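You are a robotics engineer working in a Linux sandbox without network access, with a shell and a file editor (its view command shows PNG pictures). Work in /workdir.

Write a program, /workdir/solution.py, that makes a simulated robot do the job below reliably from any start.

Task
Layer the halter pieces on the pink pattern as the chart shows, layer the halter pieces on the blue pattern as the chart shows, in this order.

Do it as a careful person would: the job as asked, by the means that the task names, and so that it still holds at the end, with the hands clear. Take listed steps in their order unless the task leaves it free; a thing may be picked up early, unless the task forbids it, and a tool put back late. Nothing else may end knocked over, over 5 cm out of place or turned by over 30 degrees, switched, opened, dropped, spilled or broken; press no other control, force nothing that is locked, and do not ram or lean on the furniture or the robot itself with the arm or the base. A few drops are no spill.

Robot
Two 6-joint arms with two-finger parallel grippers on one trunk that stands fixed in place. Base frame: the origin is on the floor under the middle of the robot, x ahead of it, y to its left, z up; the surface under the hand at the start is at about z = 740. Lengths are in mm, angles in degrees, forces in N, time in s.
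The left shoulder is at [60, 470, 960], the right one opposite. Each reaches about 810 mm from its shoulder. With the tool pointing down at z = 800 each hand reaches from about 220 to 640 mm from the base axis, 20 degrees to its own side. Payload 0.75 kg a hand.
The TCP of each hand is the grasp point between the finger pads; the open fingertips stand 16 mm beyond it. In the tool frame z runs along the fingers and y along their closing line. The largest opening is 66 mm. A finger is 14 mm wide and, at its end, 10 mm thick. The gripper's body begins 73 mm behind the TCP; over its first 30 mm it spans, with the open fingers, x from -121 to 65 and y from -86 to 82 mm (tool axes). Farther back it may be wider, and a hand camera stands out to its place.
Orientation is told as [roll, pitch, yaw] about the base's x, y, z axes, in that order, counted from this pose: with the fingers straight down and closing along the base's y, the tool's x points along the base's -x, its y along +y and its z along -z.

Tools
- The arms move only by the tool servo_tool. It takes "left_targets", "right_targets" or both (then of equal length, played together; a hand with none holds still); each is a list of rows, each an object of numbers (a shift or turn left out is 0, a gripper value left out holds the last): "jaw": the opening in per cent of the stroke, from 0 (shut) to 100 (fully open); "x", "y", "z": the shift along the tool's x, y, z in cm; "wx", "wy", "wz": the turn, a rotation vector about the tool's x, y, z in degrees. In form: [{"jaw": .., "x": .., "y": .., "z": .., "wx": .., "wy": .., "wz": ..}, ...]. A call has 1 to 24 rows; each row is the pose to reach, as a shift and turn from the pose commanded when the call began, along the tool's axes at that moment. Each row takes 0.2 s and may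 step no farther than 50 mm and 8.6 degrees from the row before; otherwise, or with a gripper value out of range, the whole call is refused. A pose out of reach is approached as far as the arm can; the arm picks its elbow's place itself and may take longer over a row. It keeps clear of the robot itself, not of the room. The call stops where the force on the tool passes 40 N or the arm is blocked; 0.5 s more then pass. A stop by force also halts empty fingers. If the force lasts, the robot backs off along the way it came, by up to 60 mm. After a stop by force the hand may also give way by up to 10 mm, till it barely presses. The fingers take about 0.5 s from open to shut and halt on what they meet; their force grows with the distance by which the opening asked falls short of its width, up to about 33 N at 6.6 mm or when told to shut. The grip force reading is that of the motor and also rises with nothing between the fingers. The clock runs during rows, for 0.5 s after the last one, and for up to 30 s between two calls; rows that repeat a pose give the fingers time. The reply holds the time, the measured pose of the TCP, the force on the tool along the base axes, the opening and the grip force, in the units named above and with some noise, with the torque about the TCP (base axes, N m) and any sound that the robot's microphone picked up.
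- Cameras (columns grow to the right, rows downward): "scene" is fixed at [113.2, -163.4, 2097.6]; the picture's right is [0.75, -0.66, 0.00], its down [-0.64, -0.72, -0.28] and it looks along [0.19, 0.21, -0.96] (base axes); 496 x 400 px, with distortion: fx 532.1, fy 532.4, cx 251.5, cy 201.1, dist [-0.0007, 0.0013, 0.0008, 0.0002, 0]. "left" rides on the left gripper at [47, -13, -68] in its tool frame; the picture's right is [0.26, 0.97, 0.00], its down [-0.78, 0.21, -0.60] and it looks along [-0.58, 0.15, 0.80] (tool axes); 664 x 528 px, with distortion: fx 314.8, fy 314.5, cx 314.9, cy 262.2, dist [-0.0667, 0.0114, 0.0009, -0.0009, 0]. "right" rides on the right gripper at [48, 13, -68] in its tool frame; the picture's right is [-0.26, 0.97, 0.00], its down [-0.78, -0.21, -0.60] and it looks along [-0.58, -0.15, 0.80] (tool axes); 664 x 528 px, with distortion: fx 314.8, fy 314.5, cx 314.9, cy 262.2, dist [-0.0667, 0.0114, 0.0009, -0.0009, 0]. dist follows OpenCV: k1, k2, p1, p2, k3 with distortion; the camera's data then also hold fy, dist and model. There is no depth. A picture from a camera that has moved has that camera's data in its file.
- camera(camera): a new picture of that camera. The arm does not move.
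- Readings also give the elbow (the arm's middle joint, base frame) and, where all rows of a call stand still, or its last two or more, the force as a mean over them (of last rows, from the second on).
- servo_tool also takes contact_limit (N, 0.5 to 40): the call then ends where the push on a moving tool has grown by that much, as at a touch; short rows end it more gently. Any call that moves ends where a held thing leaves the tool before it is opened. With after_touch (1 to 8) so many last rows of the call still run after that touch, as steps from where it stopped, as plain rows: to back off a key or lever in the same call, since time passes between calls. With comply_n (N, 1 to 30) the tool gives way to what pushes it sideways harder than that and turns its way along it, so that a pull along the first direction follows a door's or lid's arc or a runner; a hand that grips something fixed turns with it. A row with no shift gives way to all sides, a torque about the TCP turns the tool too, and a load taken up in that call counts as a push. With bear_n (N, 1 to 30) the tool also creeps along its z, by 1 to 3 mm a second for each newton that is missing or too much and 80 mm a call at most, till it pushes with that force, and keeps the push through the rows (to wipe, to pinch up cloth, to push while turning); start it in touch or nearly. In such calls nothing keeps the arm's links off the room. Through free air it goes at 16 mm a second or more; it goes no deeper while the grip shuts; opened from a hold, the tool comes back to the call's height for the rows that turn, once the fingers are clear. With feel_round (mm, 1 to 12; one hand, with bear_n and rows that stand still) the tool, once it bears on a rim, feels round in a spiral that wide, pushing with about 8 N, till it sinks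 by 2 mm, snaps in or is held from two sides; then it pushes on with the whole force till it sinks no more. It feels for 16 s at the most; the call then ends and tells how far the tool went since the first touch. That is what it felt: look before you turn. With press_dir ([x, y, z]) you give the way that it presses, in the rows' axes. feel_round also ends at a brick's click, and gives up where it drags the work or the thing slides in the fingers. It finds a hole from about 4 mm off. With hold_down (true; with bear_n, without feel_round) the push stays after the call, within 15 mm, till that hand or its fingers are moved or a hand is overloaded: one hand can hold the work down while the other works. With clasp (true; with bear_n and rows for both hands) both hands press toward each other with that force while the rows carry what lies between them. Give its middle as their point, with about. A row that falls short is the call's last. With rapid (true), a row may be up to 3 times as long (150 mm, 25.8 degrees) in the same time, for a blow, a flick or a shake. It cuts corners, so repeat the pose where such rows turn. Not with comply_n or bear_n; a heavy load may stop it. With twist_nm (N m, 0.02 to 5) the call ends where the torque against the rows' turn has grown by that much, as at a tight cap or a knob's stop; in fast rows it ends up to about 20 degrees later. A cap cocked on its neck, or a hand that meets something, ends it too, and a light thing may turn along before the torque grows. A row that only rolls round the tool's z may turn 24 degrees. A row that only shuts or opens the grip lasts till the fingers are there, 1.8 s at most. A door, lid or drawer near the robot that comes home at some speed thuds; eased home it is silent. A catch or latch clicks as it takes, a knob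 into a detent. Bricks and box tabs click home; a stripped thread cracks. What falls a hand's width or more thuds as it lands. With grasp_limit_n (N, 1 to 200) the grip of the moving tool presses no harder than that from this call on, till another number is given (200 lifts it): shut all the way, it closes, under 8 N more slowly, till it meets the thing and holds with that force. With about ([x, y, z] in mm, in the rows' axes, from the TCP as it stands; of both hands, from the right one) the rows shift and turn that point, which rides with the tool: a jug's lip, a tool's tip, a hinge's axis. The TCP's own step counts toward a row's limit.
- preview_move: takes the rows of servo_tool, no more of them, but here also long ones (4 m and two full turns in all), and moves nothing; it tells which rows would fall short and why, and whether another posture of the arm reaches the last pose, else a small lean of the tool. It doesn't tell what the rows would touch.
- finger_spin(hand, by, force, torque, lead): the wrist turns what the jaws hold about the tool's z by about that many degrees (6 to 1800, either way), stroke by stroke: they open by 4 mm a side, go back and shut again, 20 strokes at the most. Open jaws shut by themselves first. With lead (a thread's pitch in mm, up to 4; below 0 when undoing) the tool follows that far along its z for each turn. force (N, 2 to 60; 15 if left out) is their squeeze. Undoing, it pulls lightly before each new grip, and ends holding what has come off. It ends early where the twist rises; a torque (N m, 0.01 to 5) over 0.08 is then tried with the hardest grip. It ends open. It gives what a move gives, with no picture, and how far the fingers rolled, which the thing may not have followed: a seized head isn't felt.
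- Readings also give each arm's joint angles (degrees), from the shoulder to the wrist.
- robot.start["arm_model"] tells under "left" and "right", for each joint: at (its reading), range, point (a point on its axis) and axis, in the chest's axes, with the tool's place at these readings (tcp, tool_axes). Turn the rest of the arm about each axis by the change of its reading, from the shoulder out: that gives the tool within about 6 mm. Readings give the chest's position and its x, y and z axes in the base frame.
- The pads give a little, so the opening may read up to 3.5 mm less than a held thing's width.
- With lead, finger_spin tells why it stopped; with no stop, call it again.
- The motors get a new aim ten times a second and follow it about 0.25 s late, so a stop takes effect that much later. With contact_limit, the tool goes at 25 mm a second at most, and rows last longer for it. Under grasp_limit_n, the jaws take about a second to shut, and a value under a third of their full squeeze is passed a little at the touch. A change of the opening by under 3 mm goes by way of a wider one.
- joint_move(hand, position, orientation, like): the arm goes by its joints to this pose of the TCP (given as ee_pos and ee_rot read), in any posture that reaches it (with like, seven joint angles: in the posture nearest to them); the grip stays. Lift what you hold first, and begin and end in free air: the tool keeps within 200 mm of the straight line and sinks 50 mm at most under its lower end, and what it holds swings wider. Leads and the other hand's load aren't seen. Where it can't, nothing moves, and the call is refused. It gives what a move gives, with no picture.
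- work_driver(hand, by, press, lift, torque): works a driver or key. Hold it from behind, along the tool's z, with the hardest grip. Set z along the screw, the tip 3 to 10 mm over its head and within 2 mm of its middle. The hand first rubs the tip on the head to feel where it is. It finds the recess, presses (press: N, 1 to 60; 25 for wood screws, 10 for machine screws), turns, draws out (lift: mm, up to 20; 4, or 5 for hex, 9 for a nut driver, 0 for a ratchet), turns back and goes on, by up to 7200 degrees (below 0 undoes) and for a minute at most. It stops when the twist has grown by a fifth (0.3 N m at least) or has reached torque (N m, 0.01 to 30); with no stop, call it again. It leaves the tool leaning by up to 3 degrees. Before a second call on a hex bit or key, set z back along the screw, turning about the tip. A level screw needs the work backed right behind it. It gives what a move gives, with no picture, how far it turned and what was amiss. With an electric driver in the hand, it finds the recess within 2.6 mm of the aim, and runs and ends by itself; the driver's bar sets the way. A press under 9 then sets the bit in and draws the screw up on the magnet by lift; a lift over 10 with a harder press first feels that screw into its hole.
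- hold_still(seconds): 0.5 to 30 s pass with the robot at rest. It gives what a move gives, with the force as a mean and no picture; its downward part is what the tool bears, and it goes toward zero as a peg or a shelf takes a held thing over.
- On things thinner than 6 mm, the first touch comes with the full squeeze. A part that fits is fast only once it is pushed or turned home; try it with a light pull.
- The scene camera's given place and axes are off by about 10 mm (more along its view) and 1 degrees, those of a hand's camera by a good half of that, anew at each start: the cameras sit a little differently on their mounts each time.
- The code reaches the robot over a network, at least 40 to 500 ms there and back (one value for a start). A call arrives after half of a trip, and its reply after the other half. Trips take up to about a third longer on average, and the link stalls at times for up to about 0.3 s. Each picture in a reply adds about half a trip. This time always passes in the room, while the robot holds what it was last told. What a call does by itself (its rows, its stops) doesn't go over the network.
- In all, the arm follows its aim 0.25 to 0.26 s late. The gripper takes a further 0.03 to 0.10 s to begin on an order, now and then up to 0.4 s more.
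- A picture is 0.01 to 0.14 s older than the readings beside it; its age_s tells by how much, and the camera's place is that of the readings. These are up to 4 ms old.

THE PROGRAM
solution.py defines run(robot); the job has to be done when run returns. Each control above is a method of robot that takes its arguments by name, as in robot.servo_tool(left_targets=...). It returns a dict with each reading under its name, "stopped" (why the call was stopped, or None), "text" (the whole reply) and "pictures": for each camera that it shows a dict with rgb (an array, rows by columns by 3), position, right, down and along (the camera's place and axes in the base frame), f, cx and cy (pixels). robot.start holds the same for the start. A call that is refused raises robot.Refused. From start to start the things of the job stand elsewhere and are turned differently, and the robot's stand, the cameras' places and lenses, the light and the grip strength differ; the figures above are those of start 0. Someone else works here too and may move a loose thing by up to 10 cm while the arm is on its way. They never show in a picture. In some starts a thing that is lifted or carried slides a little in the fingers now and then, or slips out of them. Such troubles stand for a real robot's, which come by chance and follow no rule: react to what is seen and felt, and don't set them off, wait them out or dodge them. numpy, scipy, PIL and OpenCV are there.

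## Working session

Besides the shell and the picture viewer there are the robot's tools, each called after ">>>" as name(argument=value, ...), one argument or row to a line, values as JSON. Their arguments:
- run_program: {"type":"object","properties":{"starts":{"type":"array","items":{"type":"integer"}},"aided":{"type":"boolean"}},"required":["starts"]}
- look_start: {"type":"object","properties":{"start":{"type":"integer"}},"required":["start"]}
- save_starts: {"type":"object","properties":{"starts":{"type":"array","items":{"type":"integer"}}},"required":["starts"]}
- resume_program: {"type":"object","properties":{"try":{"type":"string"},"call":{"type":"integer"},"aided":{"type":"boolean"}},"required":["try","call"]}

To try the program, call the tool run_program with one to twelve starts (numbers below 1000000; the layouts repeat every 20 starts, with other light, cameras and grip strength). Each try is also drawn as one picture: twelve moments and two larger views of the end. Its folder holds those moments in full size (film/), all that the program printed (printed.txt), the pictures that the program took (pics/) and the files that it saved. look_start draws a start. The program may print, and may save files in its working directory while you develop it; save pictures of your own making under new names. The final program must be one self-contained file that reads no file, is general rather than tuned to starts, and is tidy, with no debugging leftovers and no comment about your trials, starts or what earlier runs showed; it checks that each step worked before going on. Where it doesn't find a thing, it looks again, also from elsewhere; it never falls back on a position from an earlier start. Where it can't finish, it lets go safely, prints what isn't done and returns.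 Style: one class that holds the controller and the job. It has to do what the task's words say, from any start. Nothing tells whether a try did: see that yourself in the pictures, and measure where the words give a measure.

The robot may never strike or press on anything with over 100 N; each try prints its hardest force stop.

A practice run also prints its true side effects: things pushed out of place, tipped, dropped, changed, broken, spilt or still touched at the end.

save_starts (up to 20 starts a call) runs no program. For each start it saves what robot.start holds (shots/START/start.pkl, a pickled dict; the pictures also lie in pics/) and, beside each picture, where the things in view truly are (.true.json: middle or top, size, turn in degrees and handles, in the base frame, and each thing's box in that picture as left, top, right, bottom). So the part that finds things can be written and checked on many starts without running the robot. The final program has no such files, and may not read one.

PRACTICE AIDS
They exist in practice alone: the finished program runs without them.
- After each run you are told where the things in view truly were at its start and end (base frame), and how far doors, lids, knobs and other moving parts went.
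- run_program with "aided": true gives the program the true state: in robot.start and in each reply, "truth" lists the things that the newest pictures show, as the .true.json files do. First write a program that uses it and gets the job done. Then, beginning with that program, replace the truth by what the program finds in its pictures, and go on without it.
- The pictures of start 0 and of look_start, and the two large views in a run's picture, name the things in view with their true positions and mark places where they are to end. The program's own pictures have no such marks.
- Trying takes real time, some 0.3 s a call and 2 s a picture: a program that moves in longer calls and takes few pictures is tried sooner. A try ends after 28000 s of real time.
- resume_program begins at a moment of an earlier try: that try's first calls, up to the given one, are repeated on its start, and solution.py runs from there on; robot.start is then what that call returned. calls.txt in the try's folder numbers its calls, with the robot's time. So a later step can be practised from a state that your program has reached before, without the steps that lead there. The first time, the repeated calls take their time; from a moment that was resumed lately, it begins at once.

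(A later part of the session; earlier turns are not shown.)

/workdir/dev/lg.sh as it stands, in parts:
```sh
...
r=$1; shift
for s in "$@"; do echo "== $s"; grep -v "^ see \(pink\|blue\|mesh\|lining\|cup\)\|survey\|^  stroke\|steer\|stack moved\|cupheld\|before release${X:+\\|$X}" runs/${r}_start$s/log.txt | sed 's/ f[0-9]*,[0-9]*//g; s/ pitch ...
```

>>> run_program(
  starts=[0,1,2,4,5,6,7,12,15,19],
  aided=true,
)

```text
start 0: the program ran to its end; ended at 173 s after 96 calls; force stops 1, the hardest at 40 N; side effects: none; picture: runs/032_start0/film.png
truly, at the start (base frame, mm): gold piece middle [379.0, 466.0, 750.0]; gold piece middle [555.0, 120.0, 750.0]; mesh piece middle [521.0, 293.0, 750.0]; mesh piece middle [345.0, -226.0, 750.0]; lining piece middle [345.0, 120.0, 750.0]; lining piece middle [521.0, -53.0, 750.0]; triangle cup middle [526.0, 466.0, 763.0]; triangle cup middle [526.0, -226.0, 763.0]; pink pattern middle [362.0, 293.0, 751.0], turned -90.0 degrees; blue pattern middle [362.0, -53.0, 751.0], turned -90.0 degrees; green work board middle [450.0, 120.0, 744.0], turned -90.0 degrees; black thumb nut middle [765.0, -80.0, 1175.0], turned -90.0 degrees; black thumb nut middle [765.0, -140.0, 1175.0], turned -90.0 degrees
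truly, at the end (base frame, mm): gold piece middle [344.0, 296.0, 754.0]; gold piece middle [555.0, 120.0, 750.0]; mesh piece middle [521.0, 293.0, 750.0]; mesh piece middle [345.0, -226.0, 750.0]; lining piece middle [345.0, 120.0, 750.0]; lining piece middle [521.0, -53.0, 750.0]; triangle cup middle [526.0, 466.0, 763.0]; triangle cup middle [526.0, -226.0, 763.0]; pink pattern middle [362.0, 293.0, 751.0], turned -90.0 degrees; blue pattern middle [362.0, -53.0, 751.0], turned -90.0 degrees; skirt on a hanger middle [598.0, -625.0, 1092.0], turned -178.0 degrees; green work board middle [450.0, 120.0, 744.0], turned -90.0 degrees; blouse on a hanger middle [594.0, -702.0, 1118.0], turned 178.0 degrees

start 1: the program ran to its end; ended at 321 s after 178 calls; force stops 1, the hardest at 40 N; side effects: none; picture: runs/032_start1/film.png
truly, at the start (base frame, mm): gold piece middle [330.0, 316.0, 750.0]; gold piece middle [505.0, -30.0, 750.0]; mesh piece middle [471.0, 143.0, 750.0]; mesh piece middle [294.0, -376.0, 750.0]; lining piece middle [295.0, -30.0, 750.0]; lining piece middle [470.0, -203.0, 750.0]; triangle cup middle [476.0, 316.0, 763.0]; triangle cup middle [476.0, -376.0, 763.0]; pink pattern middle [312.0, 143.0, 751.0], turned -90.0 degrees; blue pattern middle [312.0, -203.0, 751.0], turned -90.0 degrees; green work board middle [400.0, -30.0, 744.0], turned -90.0 degrees; black thumb nut middle [715.0, -230.0, 1175.0], turned -90.0 degrees; black thumb nut middle [715.0, -290.0, 1175.0], turned -90.0 degrees; chart middle [754.0, -207.0, 873.0], turned -85.0 degrees; winder bed middle [760.0, -30.0, 1200.0], turned -90.0 degrees
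truly, at the end (base frame, mm): gold piece middle [294.0, 143.0, 754.0]; gold piece middle [294.0, -201.0, 754.0]; mesh piece middle [471.0, 143.0, 750.0]; mesh piece middle [295.0, -376.0, 750.0]; lining piece middle [262.0, -350.0, 754.0]; lining piece middle [471.0, -203.0, 750.0]; triangle cup middle [476.0, 316.0, 763.0]; triangle cup middle [476.0, -376.0, 763.0]; pink pattern middle [312.0, 143.0, 751.0], turned -90.0 degrees; blue pattern middle [312.0, -203.0, 751.0], turned -90.0 degrees; green work board middle [400.0, -30.0, 744.0], turned -90.0 degrees

start 2: the program ran to its end; ended at 173 s after 99 calls; force stops 1, the hardest at 40 N; side effects: none; picture: runs/032_start2/film.png
truly, at the start (base frame, mm): gold piece middle [329.0, 466.0, 750.0]; gold piece middle [505.0, 120.0, 750.0]; mesh piece middle [471.0, 293.0, 750.0]; mesh piece middle [295.0, -226.0, 750.0]; lining piece middle [295.0, 120.0, 750.0]; lining piece middle [471.0, -53.0, 750.0]; triangle cup middle [476.0, 466.0, 763.0]; triangle cup middle [476.0, -226.0, 763.0]; pink pattern middle [312.0, 293.0, 751.0], turned -90.0 degrees; blue pattern middle [312.0, -53.0, 751.0], turned -90.0 degrees; green work board middle [400.0, 120.0, 744.0], turned -90.0 degrees; chart middle [729.0, -34.0, 873.0], turned -85.0 degrees
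truly, at the end (base frame, mm): gold piece middle [297.0, 292.0, 754.0]; gold piece middle [505.0, 120.0, 750.0]; mesh piece middle [471.0, 293.0, 750.0]; mesh piece middle [295.0, -226.0, 750.0]; lining piece middle [295.0, 120.0, 750.0]; lining piece middle [471.0, -53.0, 750.0]; triangle cup middle [476.0, 466.0, 763.0]; triangle cup middle [476.0, -226.0, 763.0]; pink pattern middle [312.0, 293.0, 751.0], turned -90.0 degrees; blue pattern middle [312.0, -53.0, 751.0], turned -90.0 degrees; skirt on a hanger middle [548.0, -625.0, 1092.0], turned -178.0 degrees; green work board middle [400.0, 120.0, 744.0], turned -90.0 degrees; blouse on a hanger middle [544.0, -702.0, 1118.0], turned 178.0 degrees

start 4: the program ran to its end; ended at 362 s after 187 calls; force stops 5, the hardest at 40 N; side effects: none; picture: runs/032_start4/film.png
truly, at the start (base frame, mm): gold piece middle [330.0, 316.0, 750.0]; gold piece middle [505.0, -30.0, 750.0]; mesh piece middle [471.0, 143.0, 750.0]; mesh piece middle [294.0, -376.0, 750.0]; lining piece middle [295.0, -30.0, 750.0]; lining piece middle [470.0, -203.0, 750.0]; triangle cup middle [476.0, 316.0, 763.0]; triangle cup middle [476.0, -376.0, 763.0]; pink pattern middle [312.0, 143.0, 751.0], turned -90.0 degrees; blue pattern middle [312.0, -203.0, 751.0], turned -90.0 degrees; green work board middle [400.0, -30.0, 744.0], turned -90.0 degrees; black thumb nut middle [715.0, -230.0, 1175.0], turned -90.0 degrees
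truly, at the end (base frame, mm): gold piece middle [295.0, 147.0, 754.0]; gold piece middle [293.0, -201.0, 754.0]; mesh piece middle [471.0, 143.0, 750.0]; mesh piece middle [294.0, -376.0, 750.0]; lining piece middle [294.0, -335.0, 755.0]; lining piece middle [471.0, -203.0, 750.0]; triangle cup middle [476.0, 316.0, 763.0]; triangle cup middle [476.0, -376.0, 763.0]; pink pattern middle [312.0, 143.0, 751.0], turned -90.0 degrees; blue pattern middle [312.0, -203.0, 751.0], turned -90.0 degrees; green work board middle [400.0, -30.0, 744.0], turned -90.0 degrees; chart middle [740.0, -207.0, 873.0], turned -94.0 degrees

start 5: the program ran to its end; ended at 282 s after 160 calls; force stops 3, the hardest at 40 N; side effects: none; picture: runs/032_start5/film.png
truly, at the start (base frame, mm): gold piece middle [329.0, 316.0, 750.0]; gold piece middle [505.0, -30.0, 750.0]; mesh piece middle [471.0, 143.0, 750.0]; mesh piece middle [295.0, -376.0, 750.0]; lining piece middle [295.0, -30.0, 750.0]; lining piece middle [471.0, -203.0, 750.0]; triangle cup middle [476.0, 316.0, 763.0]; triangle cup middle [476.0, -376.0, 763.0]; pink pattern middle [312.0, 143.0, 751.0], turned -90.0 degrees; blue pattern middle [312.0, -203.0, 751.0], turned -90.0 degrees; green work board middle [400.0, -30.0, 744.0], turned -90.0 degrees; black thumb nut middle [715.0, -230.0, 1175.0], turned -90.0 degrees
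truly, at the end (base frame, mm): gold piece middle [298.0, 143.0, 754.0]; gold piece middle [297.0, -198.0, 755.0]; mesh piece middle [471.0, 143.0, 750.0]; mesh piece middle [295.0, -376.0, 750.0]; lining piece middle [277.0, -389.0, 759.0]; lining piece middle [471.0, -203.0, 750.0]; triangle cup middle [476.0, 316.0, 763.0]; triangle cup middle [476.0, -376.0, 763.0]; pink pattern middle [312.0, 143.0, 751.0], turned -90.0 degrees; blue pattern middle [312.0, -203.0, 751.0], turned -90.0 degrees; green work board middle [400.0, -30.0, 744.0], turned -90.0 degrees

start 6: the program ran to its end; ended at 492 s after 260 calls; force stops 4, the hardest at 40 N; side effects: none; picture: runs/032_start6/film.png
truly, at the start (base frame, mm): gold piece middle [330.0, 316.0, 750.0]; gold piece middle [505.0, -30.0, 750.0]; mesh piece middle [471.0, 143.0, 750.0]; mesh piece middle [294.0, -376.0, 750.0]; lining piece middle [295.0, -30.0, 750.0]; lining piece middle [470.0, -203.0, 750.0]; triangle cup middle [476.0, 316.0, 763.0]; triangle cup middle [476.0, -376.0, 763.0]; pink pattern middle [312.0, 143.0, 751.0], turned -90.0 degrees; blue pattern middle [312.0, -203.0, 751.0], turned -90.0 degrees; green work board middle [400.0, -30.0, 744.0], turned -90.0 degrees
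truly, at the end (base frame, mm): gold piece middle [299.0, 147.0, 756.0]; gold piece middle [380.0, -3.0, 750.0]; mesh piece middle [471.0, 143.0, 750.0]; mesh piece middle [294.0, -376.0, 750.0]; lining piece middle [253.0, -373.0, 758.0]; lining piece middle [471.0, -203.0, 750.0]; triangle cup middle [476.0, 316.0, 763.0]; triangle cup middle [476.0, -376.0, 763.0]; pink pattern middle [312.0, 143.0, 751.0], turned -90.0 degrees; blue pattern middle [328.0, -193.0, 751.0], turned -91.0 degrees; green work board middle [400.0, -30.0, 744.0], turned -90.0 degrees

start 7: the program ran to its end; ended at 174 s after 97 calls; force stops 1, the hardest at 40 N; side effects: none; picture: runs/032_start7/film.png
truly, at the start (base frame, mm): gold piece middle [329.0, 466.0, 750.0]; gold piece middle [505.0, 120.0, 750.0]; mesh piece middle [471.0, 293.0, 750.0]; mesh piece middle [295.0, -226.0, 750.0]; lining piece middle [295.0, 120.0, 750.0]; lining piece middle [471.0, -53.0, 750.0]; triangle cup middle [476.0, 466.0, 763.0]; triangle cup middle [476.0, -226.0, 763.0]; pink pattern middle [312.0, 293.0, 751.0], turned -90.0 degrees; blue pattern middle [312.0, -53.0, 751.0], turned -90.0 degrees; green work board middle [400.0, 120.0, 744.0], turned -90.0 degrees; chart middle [756.0, -65.0, 873.0], turned -85.0 degrees; black thumb nut middle [715.0, -80.0, 1175.0], turned -90.0 degrees; black thumb nut middle [715.0, -140.0, 1175.0], turned -90.0 degrees
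truly, at the end (base frame, mm): gold piece middle [301.0, 295.0, 754.0]; gold piece middle [505.0, 120.0, 750.0]; mesh piece middle [471.0, 293.0, 750.0]; mesh piece middle [295.0, -226.0, 750.0]; lining piece middle [295.0, 120.0, 750.0]; lining piece middle [471.0, -53.0, 750.0]; triangle cup middle [476.0, 466.0, 763.0]; triangle cup middle [476.0, -226.0, 763.0]; pink pattern middle [312.0, 293.0, 751.0], turned -90.0 degrees; blue pattern middle [312.0, -53.0, 751.0], turned -90.0 degrees; skirt on a hanger middle [548.0, -625.0, 1092.0], turned -178.0 degrees; green work board middle [400.0, 120.0, 744.0], turned -90.0 degrees; blouse on a hanger middle [544.0, -702.0, 1118.0], turned 178.0 degrees

start 12: the program ran to its end; ended at 332 s after 167 calls; force stops 3, the hardest at 65 N; side effects: none; picture: runs/032_start12/film.png
truly, at the start (base frame, mm): gold piece middle [329.0, 416.0, 750.0]; gold piece middle [505.0, 70.0, 750.0]; mesh piece middle [471.0, 243.0, 750.0]; mesh piece middle [295.0, -276.0, 750.0]; lining piece middle [295.0, 70.0, 750.0]; lining piece middle [471.0, -103.0, 750.0]; triangle cup middle [476.0, 416.0, 763.0]; triangle cup middle [476.0, -276.0, 763.0]; pink pattern middle [312.0, 243.0, 751.0], turned -90.0 degrees; blue pattern middle [312.0, -103.0, 751.0], turned -90.0 degrees; green work board middle [400.0, 70.0, 744.0], turned -90.0 degrees; black thumb nut middle [715.0, -130.0, 1175.0], turned -90.0 degrees; black thumb nut middle [715.0, -190.0, 1175.0], turned -90.0 degrees
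truly, at the end (base frame, mm): gold piece middle [295.0, 243.0, 754.0]; gold piece middle [295.0, -103.0, 754.0]; mesh piece middle [471.0, 243.0, 750.0]; mesh piece middle [295.0, -276.0, 750.0]; lining piece middle [288.0, -280.0, 767.0]; lining piece middle [471.0, -103.0, 750.0]; triangle cup middle [476.0, 416.0, 763.0]; triangle cup middle [476.0, -276.0, 763.0]; pink pattern middle [312.0, 243.0, 751.0], turned -90.0 degrees; blue pattern middle [312.0, -103.0, 751.0], turned -90.0 degrees; green work board middle [400.0, 70.0, 744.0], turned -90.0 degrees

start 15: the program ran to its end; ended at 315 s after 176 calls; force stops 3, the hardest at 40 N; side effects: none; picture: runs/032_start15/film.png
truly, at the start (base frame, mm): gold piece middle [380.0, 416.0, 750.0]; gold piece middle [555.0, 70.0, 750.0]; mesh piece middle [521.0, 243.0, 750.0]; mesh piece middle [344.0, -276.0, 750.0]; lining piece middle [345.0, 70.0, 750.0]; lining piece middle [521.0, -103.0, 750.0]; triangle cup middle [526.0, 416.0, 763.0]; triangle cup middle [526.0, -276.0, 763.0]; pink pattern middle [362.0, 243.0, 751.0], turned -90.0 degrees; blue pattern middle [362.0, -103.0, 751.0], turned -90.0 degrees; green work board middle [450.0, 70.0, 744.0], turned -90.0 degrees; black thumb nut middle [765.0, -130.0, 1175.0], turned -90.0 degrees
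truly, at the end (base frame, mm): gold piece middle [345.0, 245.0, 754.0]; gold piece middle [346.0, -101.0, 754.0]; mesh piece middle [521.0, 243.0, 750.0]; mesh piece middle [345.0, -276.0, 750.0]; lining piece middle [339.0, -287.0, 761.0]; lining piece middle [521.0, -103.0, 750.0]; triangle cup middle [526.0, 416.0, 763.0]; triangle cup middle [526.0, -276.0, 763.0]; pink pattern middle [362.0, 243.0, 751.0], turned -90.0 degrees; blue pattern middle [362.0, -103.0, 751.0], turned -90.0 degrees; green work board middle [450.0, 70.0, 744.0], turned -90.0 degrees

start 19: the program ran to its end; ended at 353 s after 195 calls; force stops 2, the hardest at 40 N; side effects: none; picture: runs/032_start19/film.png
truly, at the start (base frame, mm): gold piece middle [280.0, 366.0, 750.0]; gold piece middle [455.0, 20.0, 750.0]; mesh piece middle [421.0, 193.0, 750.0]; mesh piece middle [244.0, -326.0, 750.0]; lining piece middle [245.0, 20.0, 750.0]; lining piece middle [421.0, -153.0, 750.0]; triangle cup middle [426.0, 366.0, 763.0]; triangle cup middle [426.0, -326.0, 763.0]; pink pattern middle [262.0, 193.0, 751.0], turned -90.0 degrees; blue pattern middle [262.0, -153.0, 751.0], turned -90.0 degrees; green work board middle [350.0, 20.0, 744.0], turned -90.0 degrees; chart middle [716.0, -121.0, 873.0], turned -87.0 degrees
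truly, at the end (base frame, mm): gold piece middle [250.0, 194.0, 754.0]; gold piece middle [251.0, -152.0, 754.0]; mesh piece middle [412.0, 194.0, 750.0]; mesh piece middle [244.0, -326.0, 750.0]; lining piece middle [231.0, -315.0, 764.0]; lining piece middle [421.0, -153.0, 750.0]; triangle cup middle [426.0, 366.0, 763.0]; triangle cup middle [426.0, -326.0, 763.0]; pink pattern middle [262.0, 193.0, 751.0], turned -90.0 degrees; blue pattern middle [262.0, -153.0, 751.0], turned -90.0 degrees; green work board middle [350.0, 20.0, 744.0], turned -90.0 degrees
```

```bash
cd /workdir; for s in 0 1 2 4 5 6 7 12 15 19; do echo "== $s"; grep -v "^ see \(pink\|blue\|lining\|glitter\)\|survey\|pinch\|^  File\|^    \|^$" runs/032_start$s/log.txt | sed 's/ rim [0-9.]*//; s/<run_path>.//; s/ facing / f/; s/ corner / c/; s/ to \[.*//; s/choice //; s/ pic [0-9]*$//; s/  */ /g' | cut -c1-150 | tr '\n' ';' | sed 's/; tow flip/\n flip/g; s/; tow home/\n  home/g; s/;LIES/\n   LIES/g'; echo; done
```

```text
== 0
 tow flip l c0 f-1 bend 48.0 cost 115; see plain l [412.7 496.1] 51.7 fit 0.97 1.00 t110
  home l c-1 f1 bend -51.7 cost 41; height 56.0; peek -1/-8.2/+11 f40,48 hand [-0.5 -4.2] lean 29; depth 145; peek 2/-6.9/+6 f42,48 hand [-5. -3.7] lean 30
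   LIES pink plain [[-2, 11], [-7, -2], [6, 3]] f 0.93 whole 0.68 true [-1. 3.] top 759;lution.py", line 1408, in run;GiveUp: the lining piece is out of reach;
== 1
 tow flip l c0 f-1 bend 48.0 cost 117; see plain l [355.4 345.4] 48.0 fit 0.98 1.00 t115
  home l c-1 f1 bend -47.9 cost 42; height 42.0; peek -2/-3.0/-10 f40,51 hand [ 2.2 10.8] lean 30; depth 145; peek 5/-1.7/-2 f39,46 hand [-7.4 1. ] lean 30
   LIES pink plain [[-2, -1], [2, 1], [-2, 3]] f 0.97 whole 0.73 true [-1. 0.] top 758
 flip r c0 f-1 bend 12.0 cost 180; see plain r [399.4 -49.7] 10.9 fit 0.96 1.00 t251
  home r c-1 f1 bend -11.0 cost 30; height 42.0; peek -10/-0.2/+9 f31,60 hand [ 6.5 -6.9] lean 29; depth 145; peek -4/-4.1/-6 f60,81 hand [0.6 3.9] lean 30
   LIES blue plain [[-2, 3], [-1, 1], [1, 5]] f 0.91 whole 0.66 true [-1. 2.] top 759;
== 2
 tow flip l c0 f-1 bend 48.0 cost 141; see plain l [357.1 499.7] 47.5 fit 0.96 1.00 t109
  home l c-1 f1 bend -47.5 cost 45; height 42.0; peek 2/-1.0/+7 f36,46 hand [-1.6 -2.9] lean 30; depth 145; peek 2/+1.7/+8 f37,46 hand [-4.2 -4.2] lean 30
   LIES pink plain [[1, 2], [1, -2], [4, 0]] f 0.82 whole 0.71 true [ 2. -1.] top 758;lution.py", line 1408, in run;GiveUp: the lining piece is out of reach;
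== 4
 tow flip l c0 f-1 bend 48.0 cost 116; see plain l [363. 341.8] 49.1 fit 0.98 1.00 t119
  home l c-1 f1 bend -49.1 cost 38; height 42.0; peek -2/-8.2/+7 f39,45 hand [-0.6 -3.3] lean 29; depth 145; peek 1/-8.1/+7 f39,44 hand [-4.8 -4.8] lean 30
   LIES pink plain [[0, 14], [-6, -1], [9, 2]] f 0.96 whole 0.86 true [0. 4.] top 758
 flip r c0 f-1 bend 60.0 cost 168; see plain r [343.2 -66.8] 48.1 fit 0.62 0.85 t252; tow shift r c0 f1 bend 0.0 cost 196; height 42.0; depth 145; see plain r [371. -45.8] 41.5 fit 0.82 1.00 t303
  home r c-1 f1 bend -41.5 cost 46; height 42.0; peek -0/-2.7/-1 f59,85 hand [-1.6 -0.3] lean 29; depth 145; peek -3/-3.6/-2 f55,76 hand [-1.5 3. ] lean 30
   LIES blue plain [[-5, 7], [-5, -2], [4, 2]] f 0.90 whole 0.57 true [-2. 2.] top 758;
== 5
 tow flip l c0 f-1 bend 48.0 cost 117; see plain l [361. 346.9] 47.7 fit 0.98 1.00 t106
  home l c-1 f1 bend -47.7 cost 41; height 42.0; peek -8/-2.4/-5 f43,50 hand [2.9 6. ] lean 29; depth 145; peek 2/+0.4/+3 f41,47 hand [-3.3 0. ] lean 30
   LIES pink plain [[2, 1], [4, -1], [4, 2]] f 0.90 whole 0.65 true [3. 0.] top 759
 flip r c0 f-1 bend 12.0 cost 178; see plain r [402.9 -55.7] 13.5 fit 0.98 1.00 t229
  home r c-1 f1 bend -13.6 cost 53; height 42.0; peek -7/-1.1/+4 f30,60 hand [ 7. -6.5] lean 30; depth 145; peek -7/-2.2/-4 f38,81 hand [3.9 1. ] lean 30
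   LIES blue plain [[1, 6], [2, 4], [4, 8]] f 0.90 whole 0.69 true [2. 5.] top 760;
== 6
 tow flip l c0 f-1 bend 48.0 cost 115; see plain l [363.3 353.9] 35.6 fit 0.66 0.98 t124
  home l c-1 f1 bend -35.6 cost 36; height 56.0;TROUBLE Dropped: the gold piece slipped from the fingers; see plain l [311.4 152.6] 2.6 fit 0.90 1.00 t202; tow shift l c0 f1 bend 84.0 cost 450; height 56.0; depth 145; see plain l [340.6 341.6] 88.9 fit 0.94 1.00 t248
  home l c-1 f1 bend -88.9 cost 184; height 42.0; peek -7/-3.3/-4 f44,50 hand [3.8 5.7] lean 30; depth 120; peek -2/-2.6/-6 f44,50 hand [-1.5 4.4] lean 30
   LIES pink plain [[-1, 0], [3, 1], [13, 8]] f 0.50 whole 0.33 true [4. 4.] top 772
 flip r c0 f-1 bend 60.0 cost 180; see plain r [354.3 -73.3] 59.0 fit 0.97 1.00 t377
  home r c-1 f1 bend -59.0 cost 279;TROUBLE GiveUp: the fingers got no firm hold of the gold piece; see plain r [354.6 -73.1] 59.6 fit 0.85 0.94 t446; tow shift r c0 f1 bend 12.0 cost 292; height 56.0; depth 120;
== 7
 tow flip l c0 f-1 bend 48.0 cost 141; see plain l [358.1 485.8] 48.8 fit 0.98 1.00 t108
  home l c-1 f1 bend -48.7 cost 43; height 56.0; peek -6/-0.3/+3 f42,52 hand [ 1.9 -1.6] lean 30; depth 145; peek -2/+4.3/+7 f43,50 hand [-0.5 -6.1] lean 30
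   LIES pink plain [[6, 2], [7, 2], [7, 4]] f 0.94 whole 0.87 true [6. 2.] top 758;lution.py", line 1408, in run;GiveUp: the lining piece is out of reach;
== 12
 tow flip l c0 f-1 bend 48.0 cost 134; GRIPSTOP stopped in row 1 (left hand): the force on the tool passed its limit at 65 N (the readings are from after the stop); the; see plain l [351. 443.] 47.7 fit 0.97 1.00 t128
  home l c-1 f1 bend -47.7 cost 43; height 56.0; peek 3/-4.9/+8 f40,47 hand [-2.7 -3.6] lean 30; depth 145; peek 3/-2.4/+10 f41,47 hand [-7.4 -7.1] lean 30
   LIES pink plain [[-1, 6], [-4, -4], [5, -1]] f 0.93 whole 0.68 true [0. 0.] top 759
 flip l c0 f-1 bend 0.0 cost 127; see plain l [438.9 59.6] 3.0 fit 0.98 1.00 t270
  home l c-1 f1 bend -3.1 cost 144; height 56.0; peek 2/-4.3/+5 f39,45 hand [-2.9 -2.9] lean 32; depth 120; peek 6/-4.8/+3 f42,49 hand [-14. -3.1] lean 32
   LIES blue plain [[-3, 0], [-2, -3], [2, 1]] f 0.95 whole 0.63 true [0. 0.] top 758;
== 15
 tow flip l c0 f-1 bend 48.0 cost 110; see plain l [408.3 443.7] 49.1 fit 0.97 1.00 t112
  home l c-1 f1 bend -49.1 cost 41; height 56.0; peek -3/-6.2/-0 f42,49 hand [-0.9 -1.1] lean 30; depth 145; peek 1/-3.4/+6 f40,45 hand [-4.2 -4.1] lean 30
   LIES pink plain [[0, 8], [-3, -1], [6, 1]] f 0.97 whole 0.82 true [0. 2.] top 758
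 flip l c0 f-1 bend -12.0 cost 177; see plain l [469.4 84.5] -9.2 fit 0.98 1.00 t257
  home l c-1 f1 bend 9.1 cost 110; height 56.0; peek -7/-3.4/+5 f35,45 hand [0.5 0. ] lean 36; depth 145; peek 3/-2.1/+3 f44,48 hand [-8.5 -3.8] lean 37
   LIES blue plain [[-1, 4], [0, 0], [3, 4]] f 0.90 whole 0.71 true [1. 2.] top 760;
== 19
 tow shift l c1 f1 bend 0.0 cost 158; height 42.0; depth 120
 flip l c0 f-1 bend 60.0 cost 139; see plain l [319.8 345.6] 55.1 fit 0.97 1.00 t146
  home l c-1 f1 bend -55.1 cost 165; height 56.0; peek -2/-2.5/+6 f41,50 hand [ 4.9 -2.2] lean 30; depth 145; peek 2/+0.6/+10 f46,52 hand [-6.2 -6.6] lean 30
   LIES pink plain [[4, 8], [1, -3], [10, 0]] f 0.96 whole 0.87 true [5. 1.] top 758
 flip r c0 f-1 bend -24.0 cost 215; see plain l [444.2 13.1] -29.2 fit 0.97 1.00 t283
  home r c-1 f1 bend 29.1 cost 103; height 56.0; peek -8/+7.1/+7 f60,97 hand [ 5.6 -2.5] lean 29; depth 120; peek -6/+3.5/+0 f75,98 hand [2.9 3.2] lean 30
   LIES blue plain [[7, -2], [8, 1], [7, 4]] f 0.93 whole 0.78 true [6. 1.] top 759;
```

```bash
cd /workdir && for s in 0 1 2 3 4 15; do awk -v s=$s '/^ see /{k=$2} /steer/ && (k=="mesh"||k=="lining"){n=split($0,p," \\| "); printf "%s%s", s, substr(k,1,1); for(i=1;i<=n;i++){m=split(p[i],q," "); if(i<=2||i>=n-1) printf " %s", q[m]}; printf ";  "}' runs/031_start$s/log.txt; echo; done; grep -h GRIPSTOP runs/*/log.txt | grep -o "at [0-9]* N" | sort | uniq -c; grep -B3 -A3 "slipped" runs/032_start6/log.txt | cut -c1-150; grep -n "limit at 65" -B4 -A2 runs/032_start12/calls.txt | cut -c1-260
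```

```text
0m f53,83 f36,98 f78,100 f67,98;  0m f56,80 f65,97 f73,99 f73,98;  0l f57,100 f51,100 f65,100 f20,59;  0l f51,100 f48,90 f63,100 f61,100;  0l f23,88 f46,92 f54,77 f53,84;  0l f49,100 f49,90 f55,81 f59,83;  0m f55,96 f54,96 f68,98 f62,100;  0l f50,100 f54,81 f72,100 f70,100;  
1m f43,48 f50,57 f73,96 f59,85;  1m f22,31 f32,50 f64,97 f64,98;  1m f40,46 f33,56 f71,96 f77,99;  1m f38,41 f38,56 f56,85 f57,90;  1l f35,76 f46,81 f81,94 f74,91;  1l f31,80 f45,56 f73,95 f74,96;  1l f40,78 f50,89 f91,97 f78,100;  1m f42,87 f54,95 f62,100 f62,100;  1l f52,100 f64,94 f65,100 f65,100;  
2m f22,76 f36,47 f61,89 f59,83;  2m f34,89 f56,80 f51,81 f56,85;  2m f11,61 f15,50 f39,39 f54,55;  2m f1,48 f11,32 f23,11 f21,13;  2l f34,87 f41,84 f45,76 f58,77;  2l f44,97 f57,93 f46,89 f49,96;  2l f44,96 f48,93 f62,85 f63,89;  2m f58,88 f59,96 f67,91 f66,91;  2m f57,88 f55,99 f71,100 f73,99;  2l f32,90 f47,90 f56,95 f52,95;  2l f30,90 f44,85 f51,94 f40,98;  2l f28,93 f28,79 f69,55 f32,52;  2l f29,91 f27,60 f20,63 f66,100;  
3m f54,75 f59,91 f78,98 f75,98;  3l f47,77 f48,60 f71,94 f66,97;  3l f47,74 f59,68 f81,100 f83,96;  3m f79,91 f54,86 f78,95 f86,95;  3m f72,98 f64,98 f81,99 f81,99;  3m f63,98 f62,98 f73,98 f78,98;  3m f66,98 f70,98 f71,97 f74,98;  3l f48,79 f61,99 f85,98 f88,97;  
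4m f49,63 f54,72 f84,92 f85,94;  4l f21,51 f37,67 f92,81 f30,53;  4l f35,74 f52,71 f74,79 f67,84;  4l f28,72 f46,65 f77,81 f73,82;  4l f33,73 f36,62 f73,85 f74,90;  
15m f54,100 f56,96 f69,98 f70,98;  15l f61,99 f60,94 f68,98 f65,98;  15l f59,94 f63,100 f70,100 f68,100;  
    134 at 40 N
      1 at 41 N
      2 at 42 N
      1 at 44 N
      2 at 45 N
      1 at 54 N
      1 at 55 N
      1 at 56 N
      1 at 65 N
  tow home l corner -1 facing 1 bend -35.6 cost 36 to [310.1 143.3] 0.0
  pinch l [-5.  -1.3] h 0.5 pitch 0.0 skew 0.0 o 1.2 lands 1 stops 1
  choice height 56.0
TROUBLE <run_path>.Dropped: the gold piece slipped from the fingers
survey 202 [16, 14] [array([0., 0.]), array([0., 0.])] gold2 mesh2 lini2 cup2 pink0 blue1
 see plain l [311.4 152.6] 2.6 fit 0.90 1.00 t202
  tow shift l corner 0 facing 1 bend 84.0 cost 450 to [341.  341.2] 86.6
```

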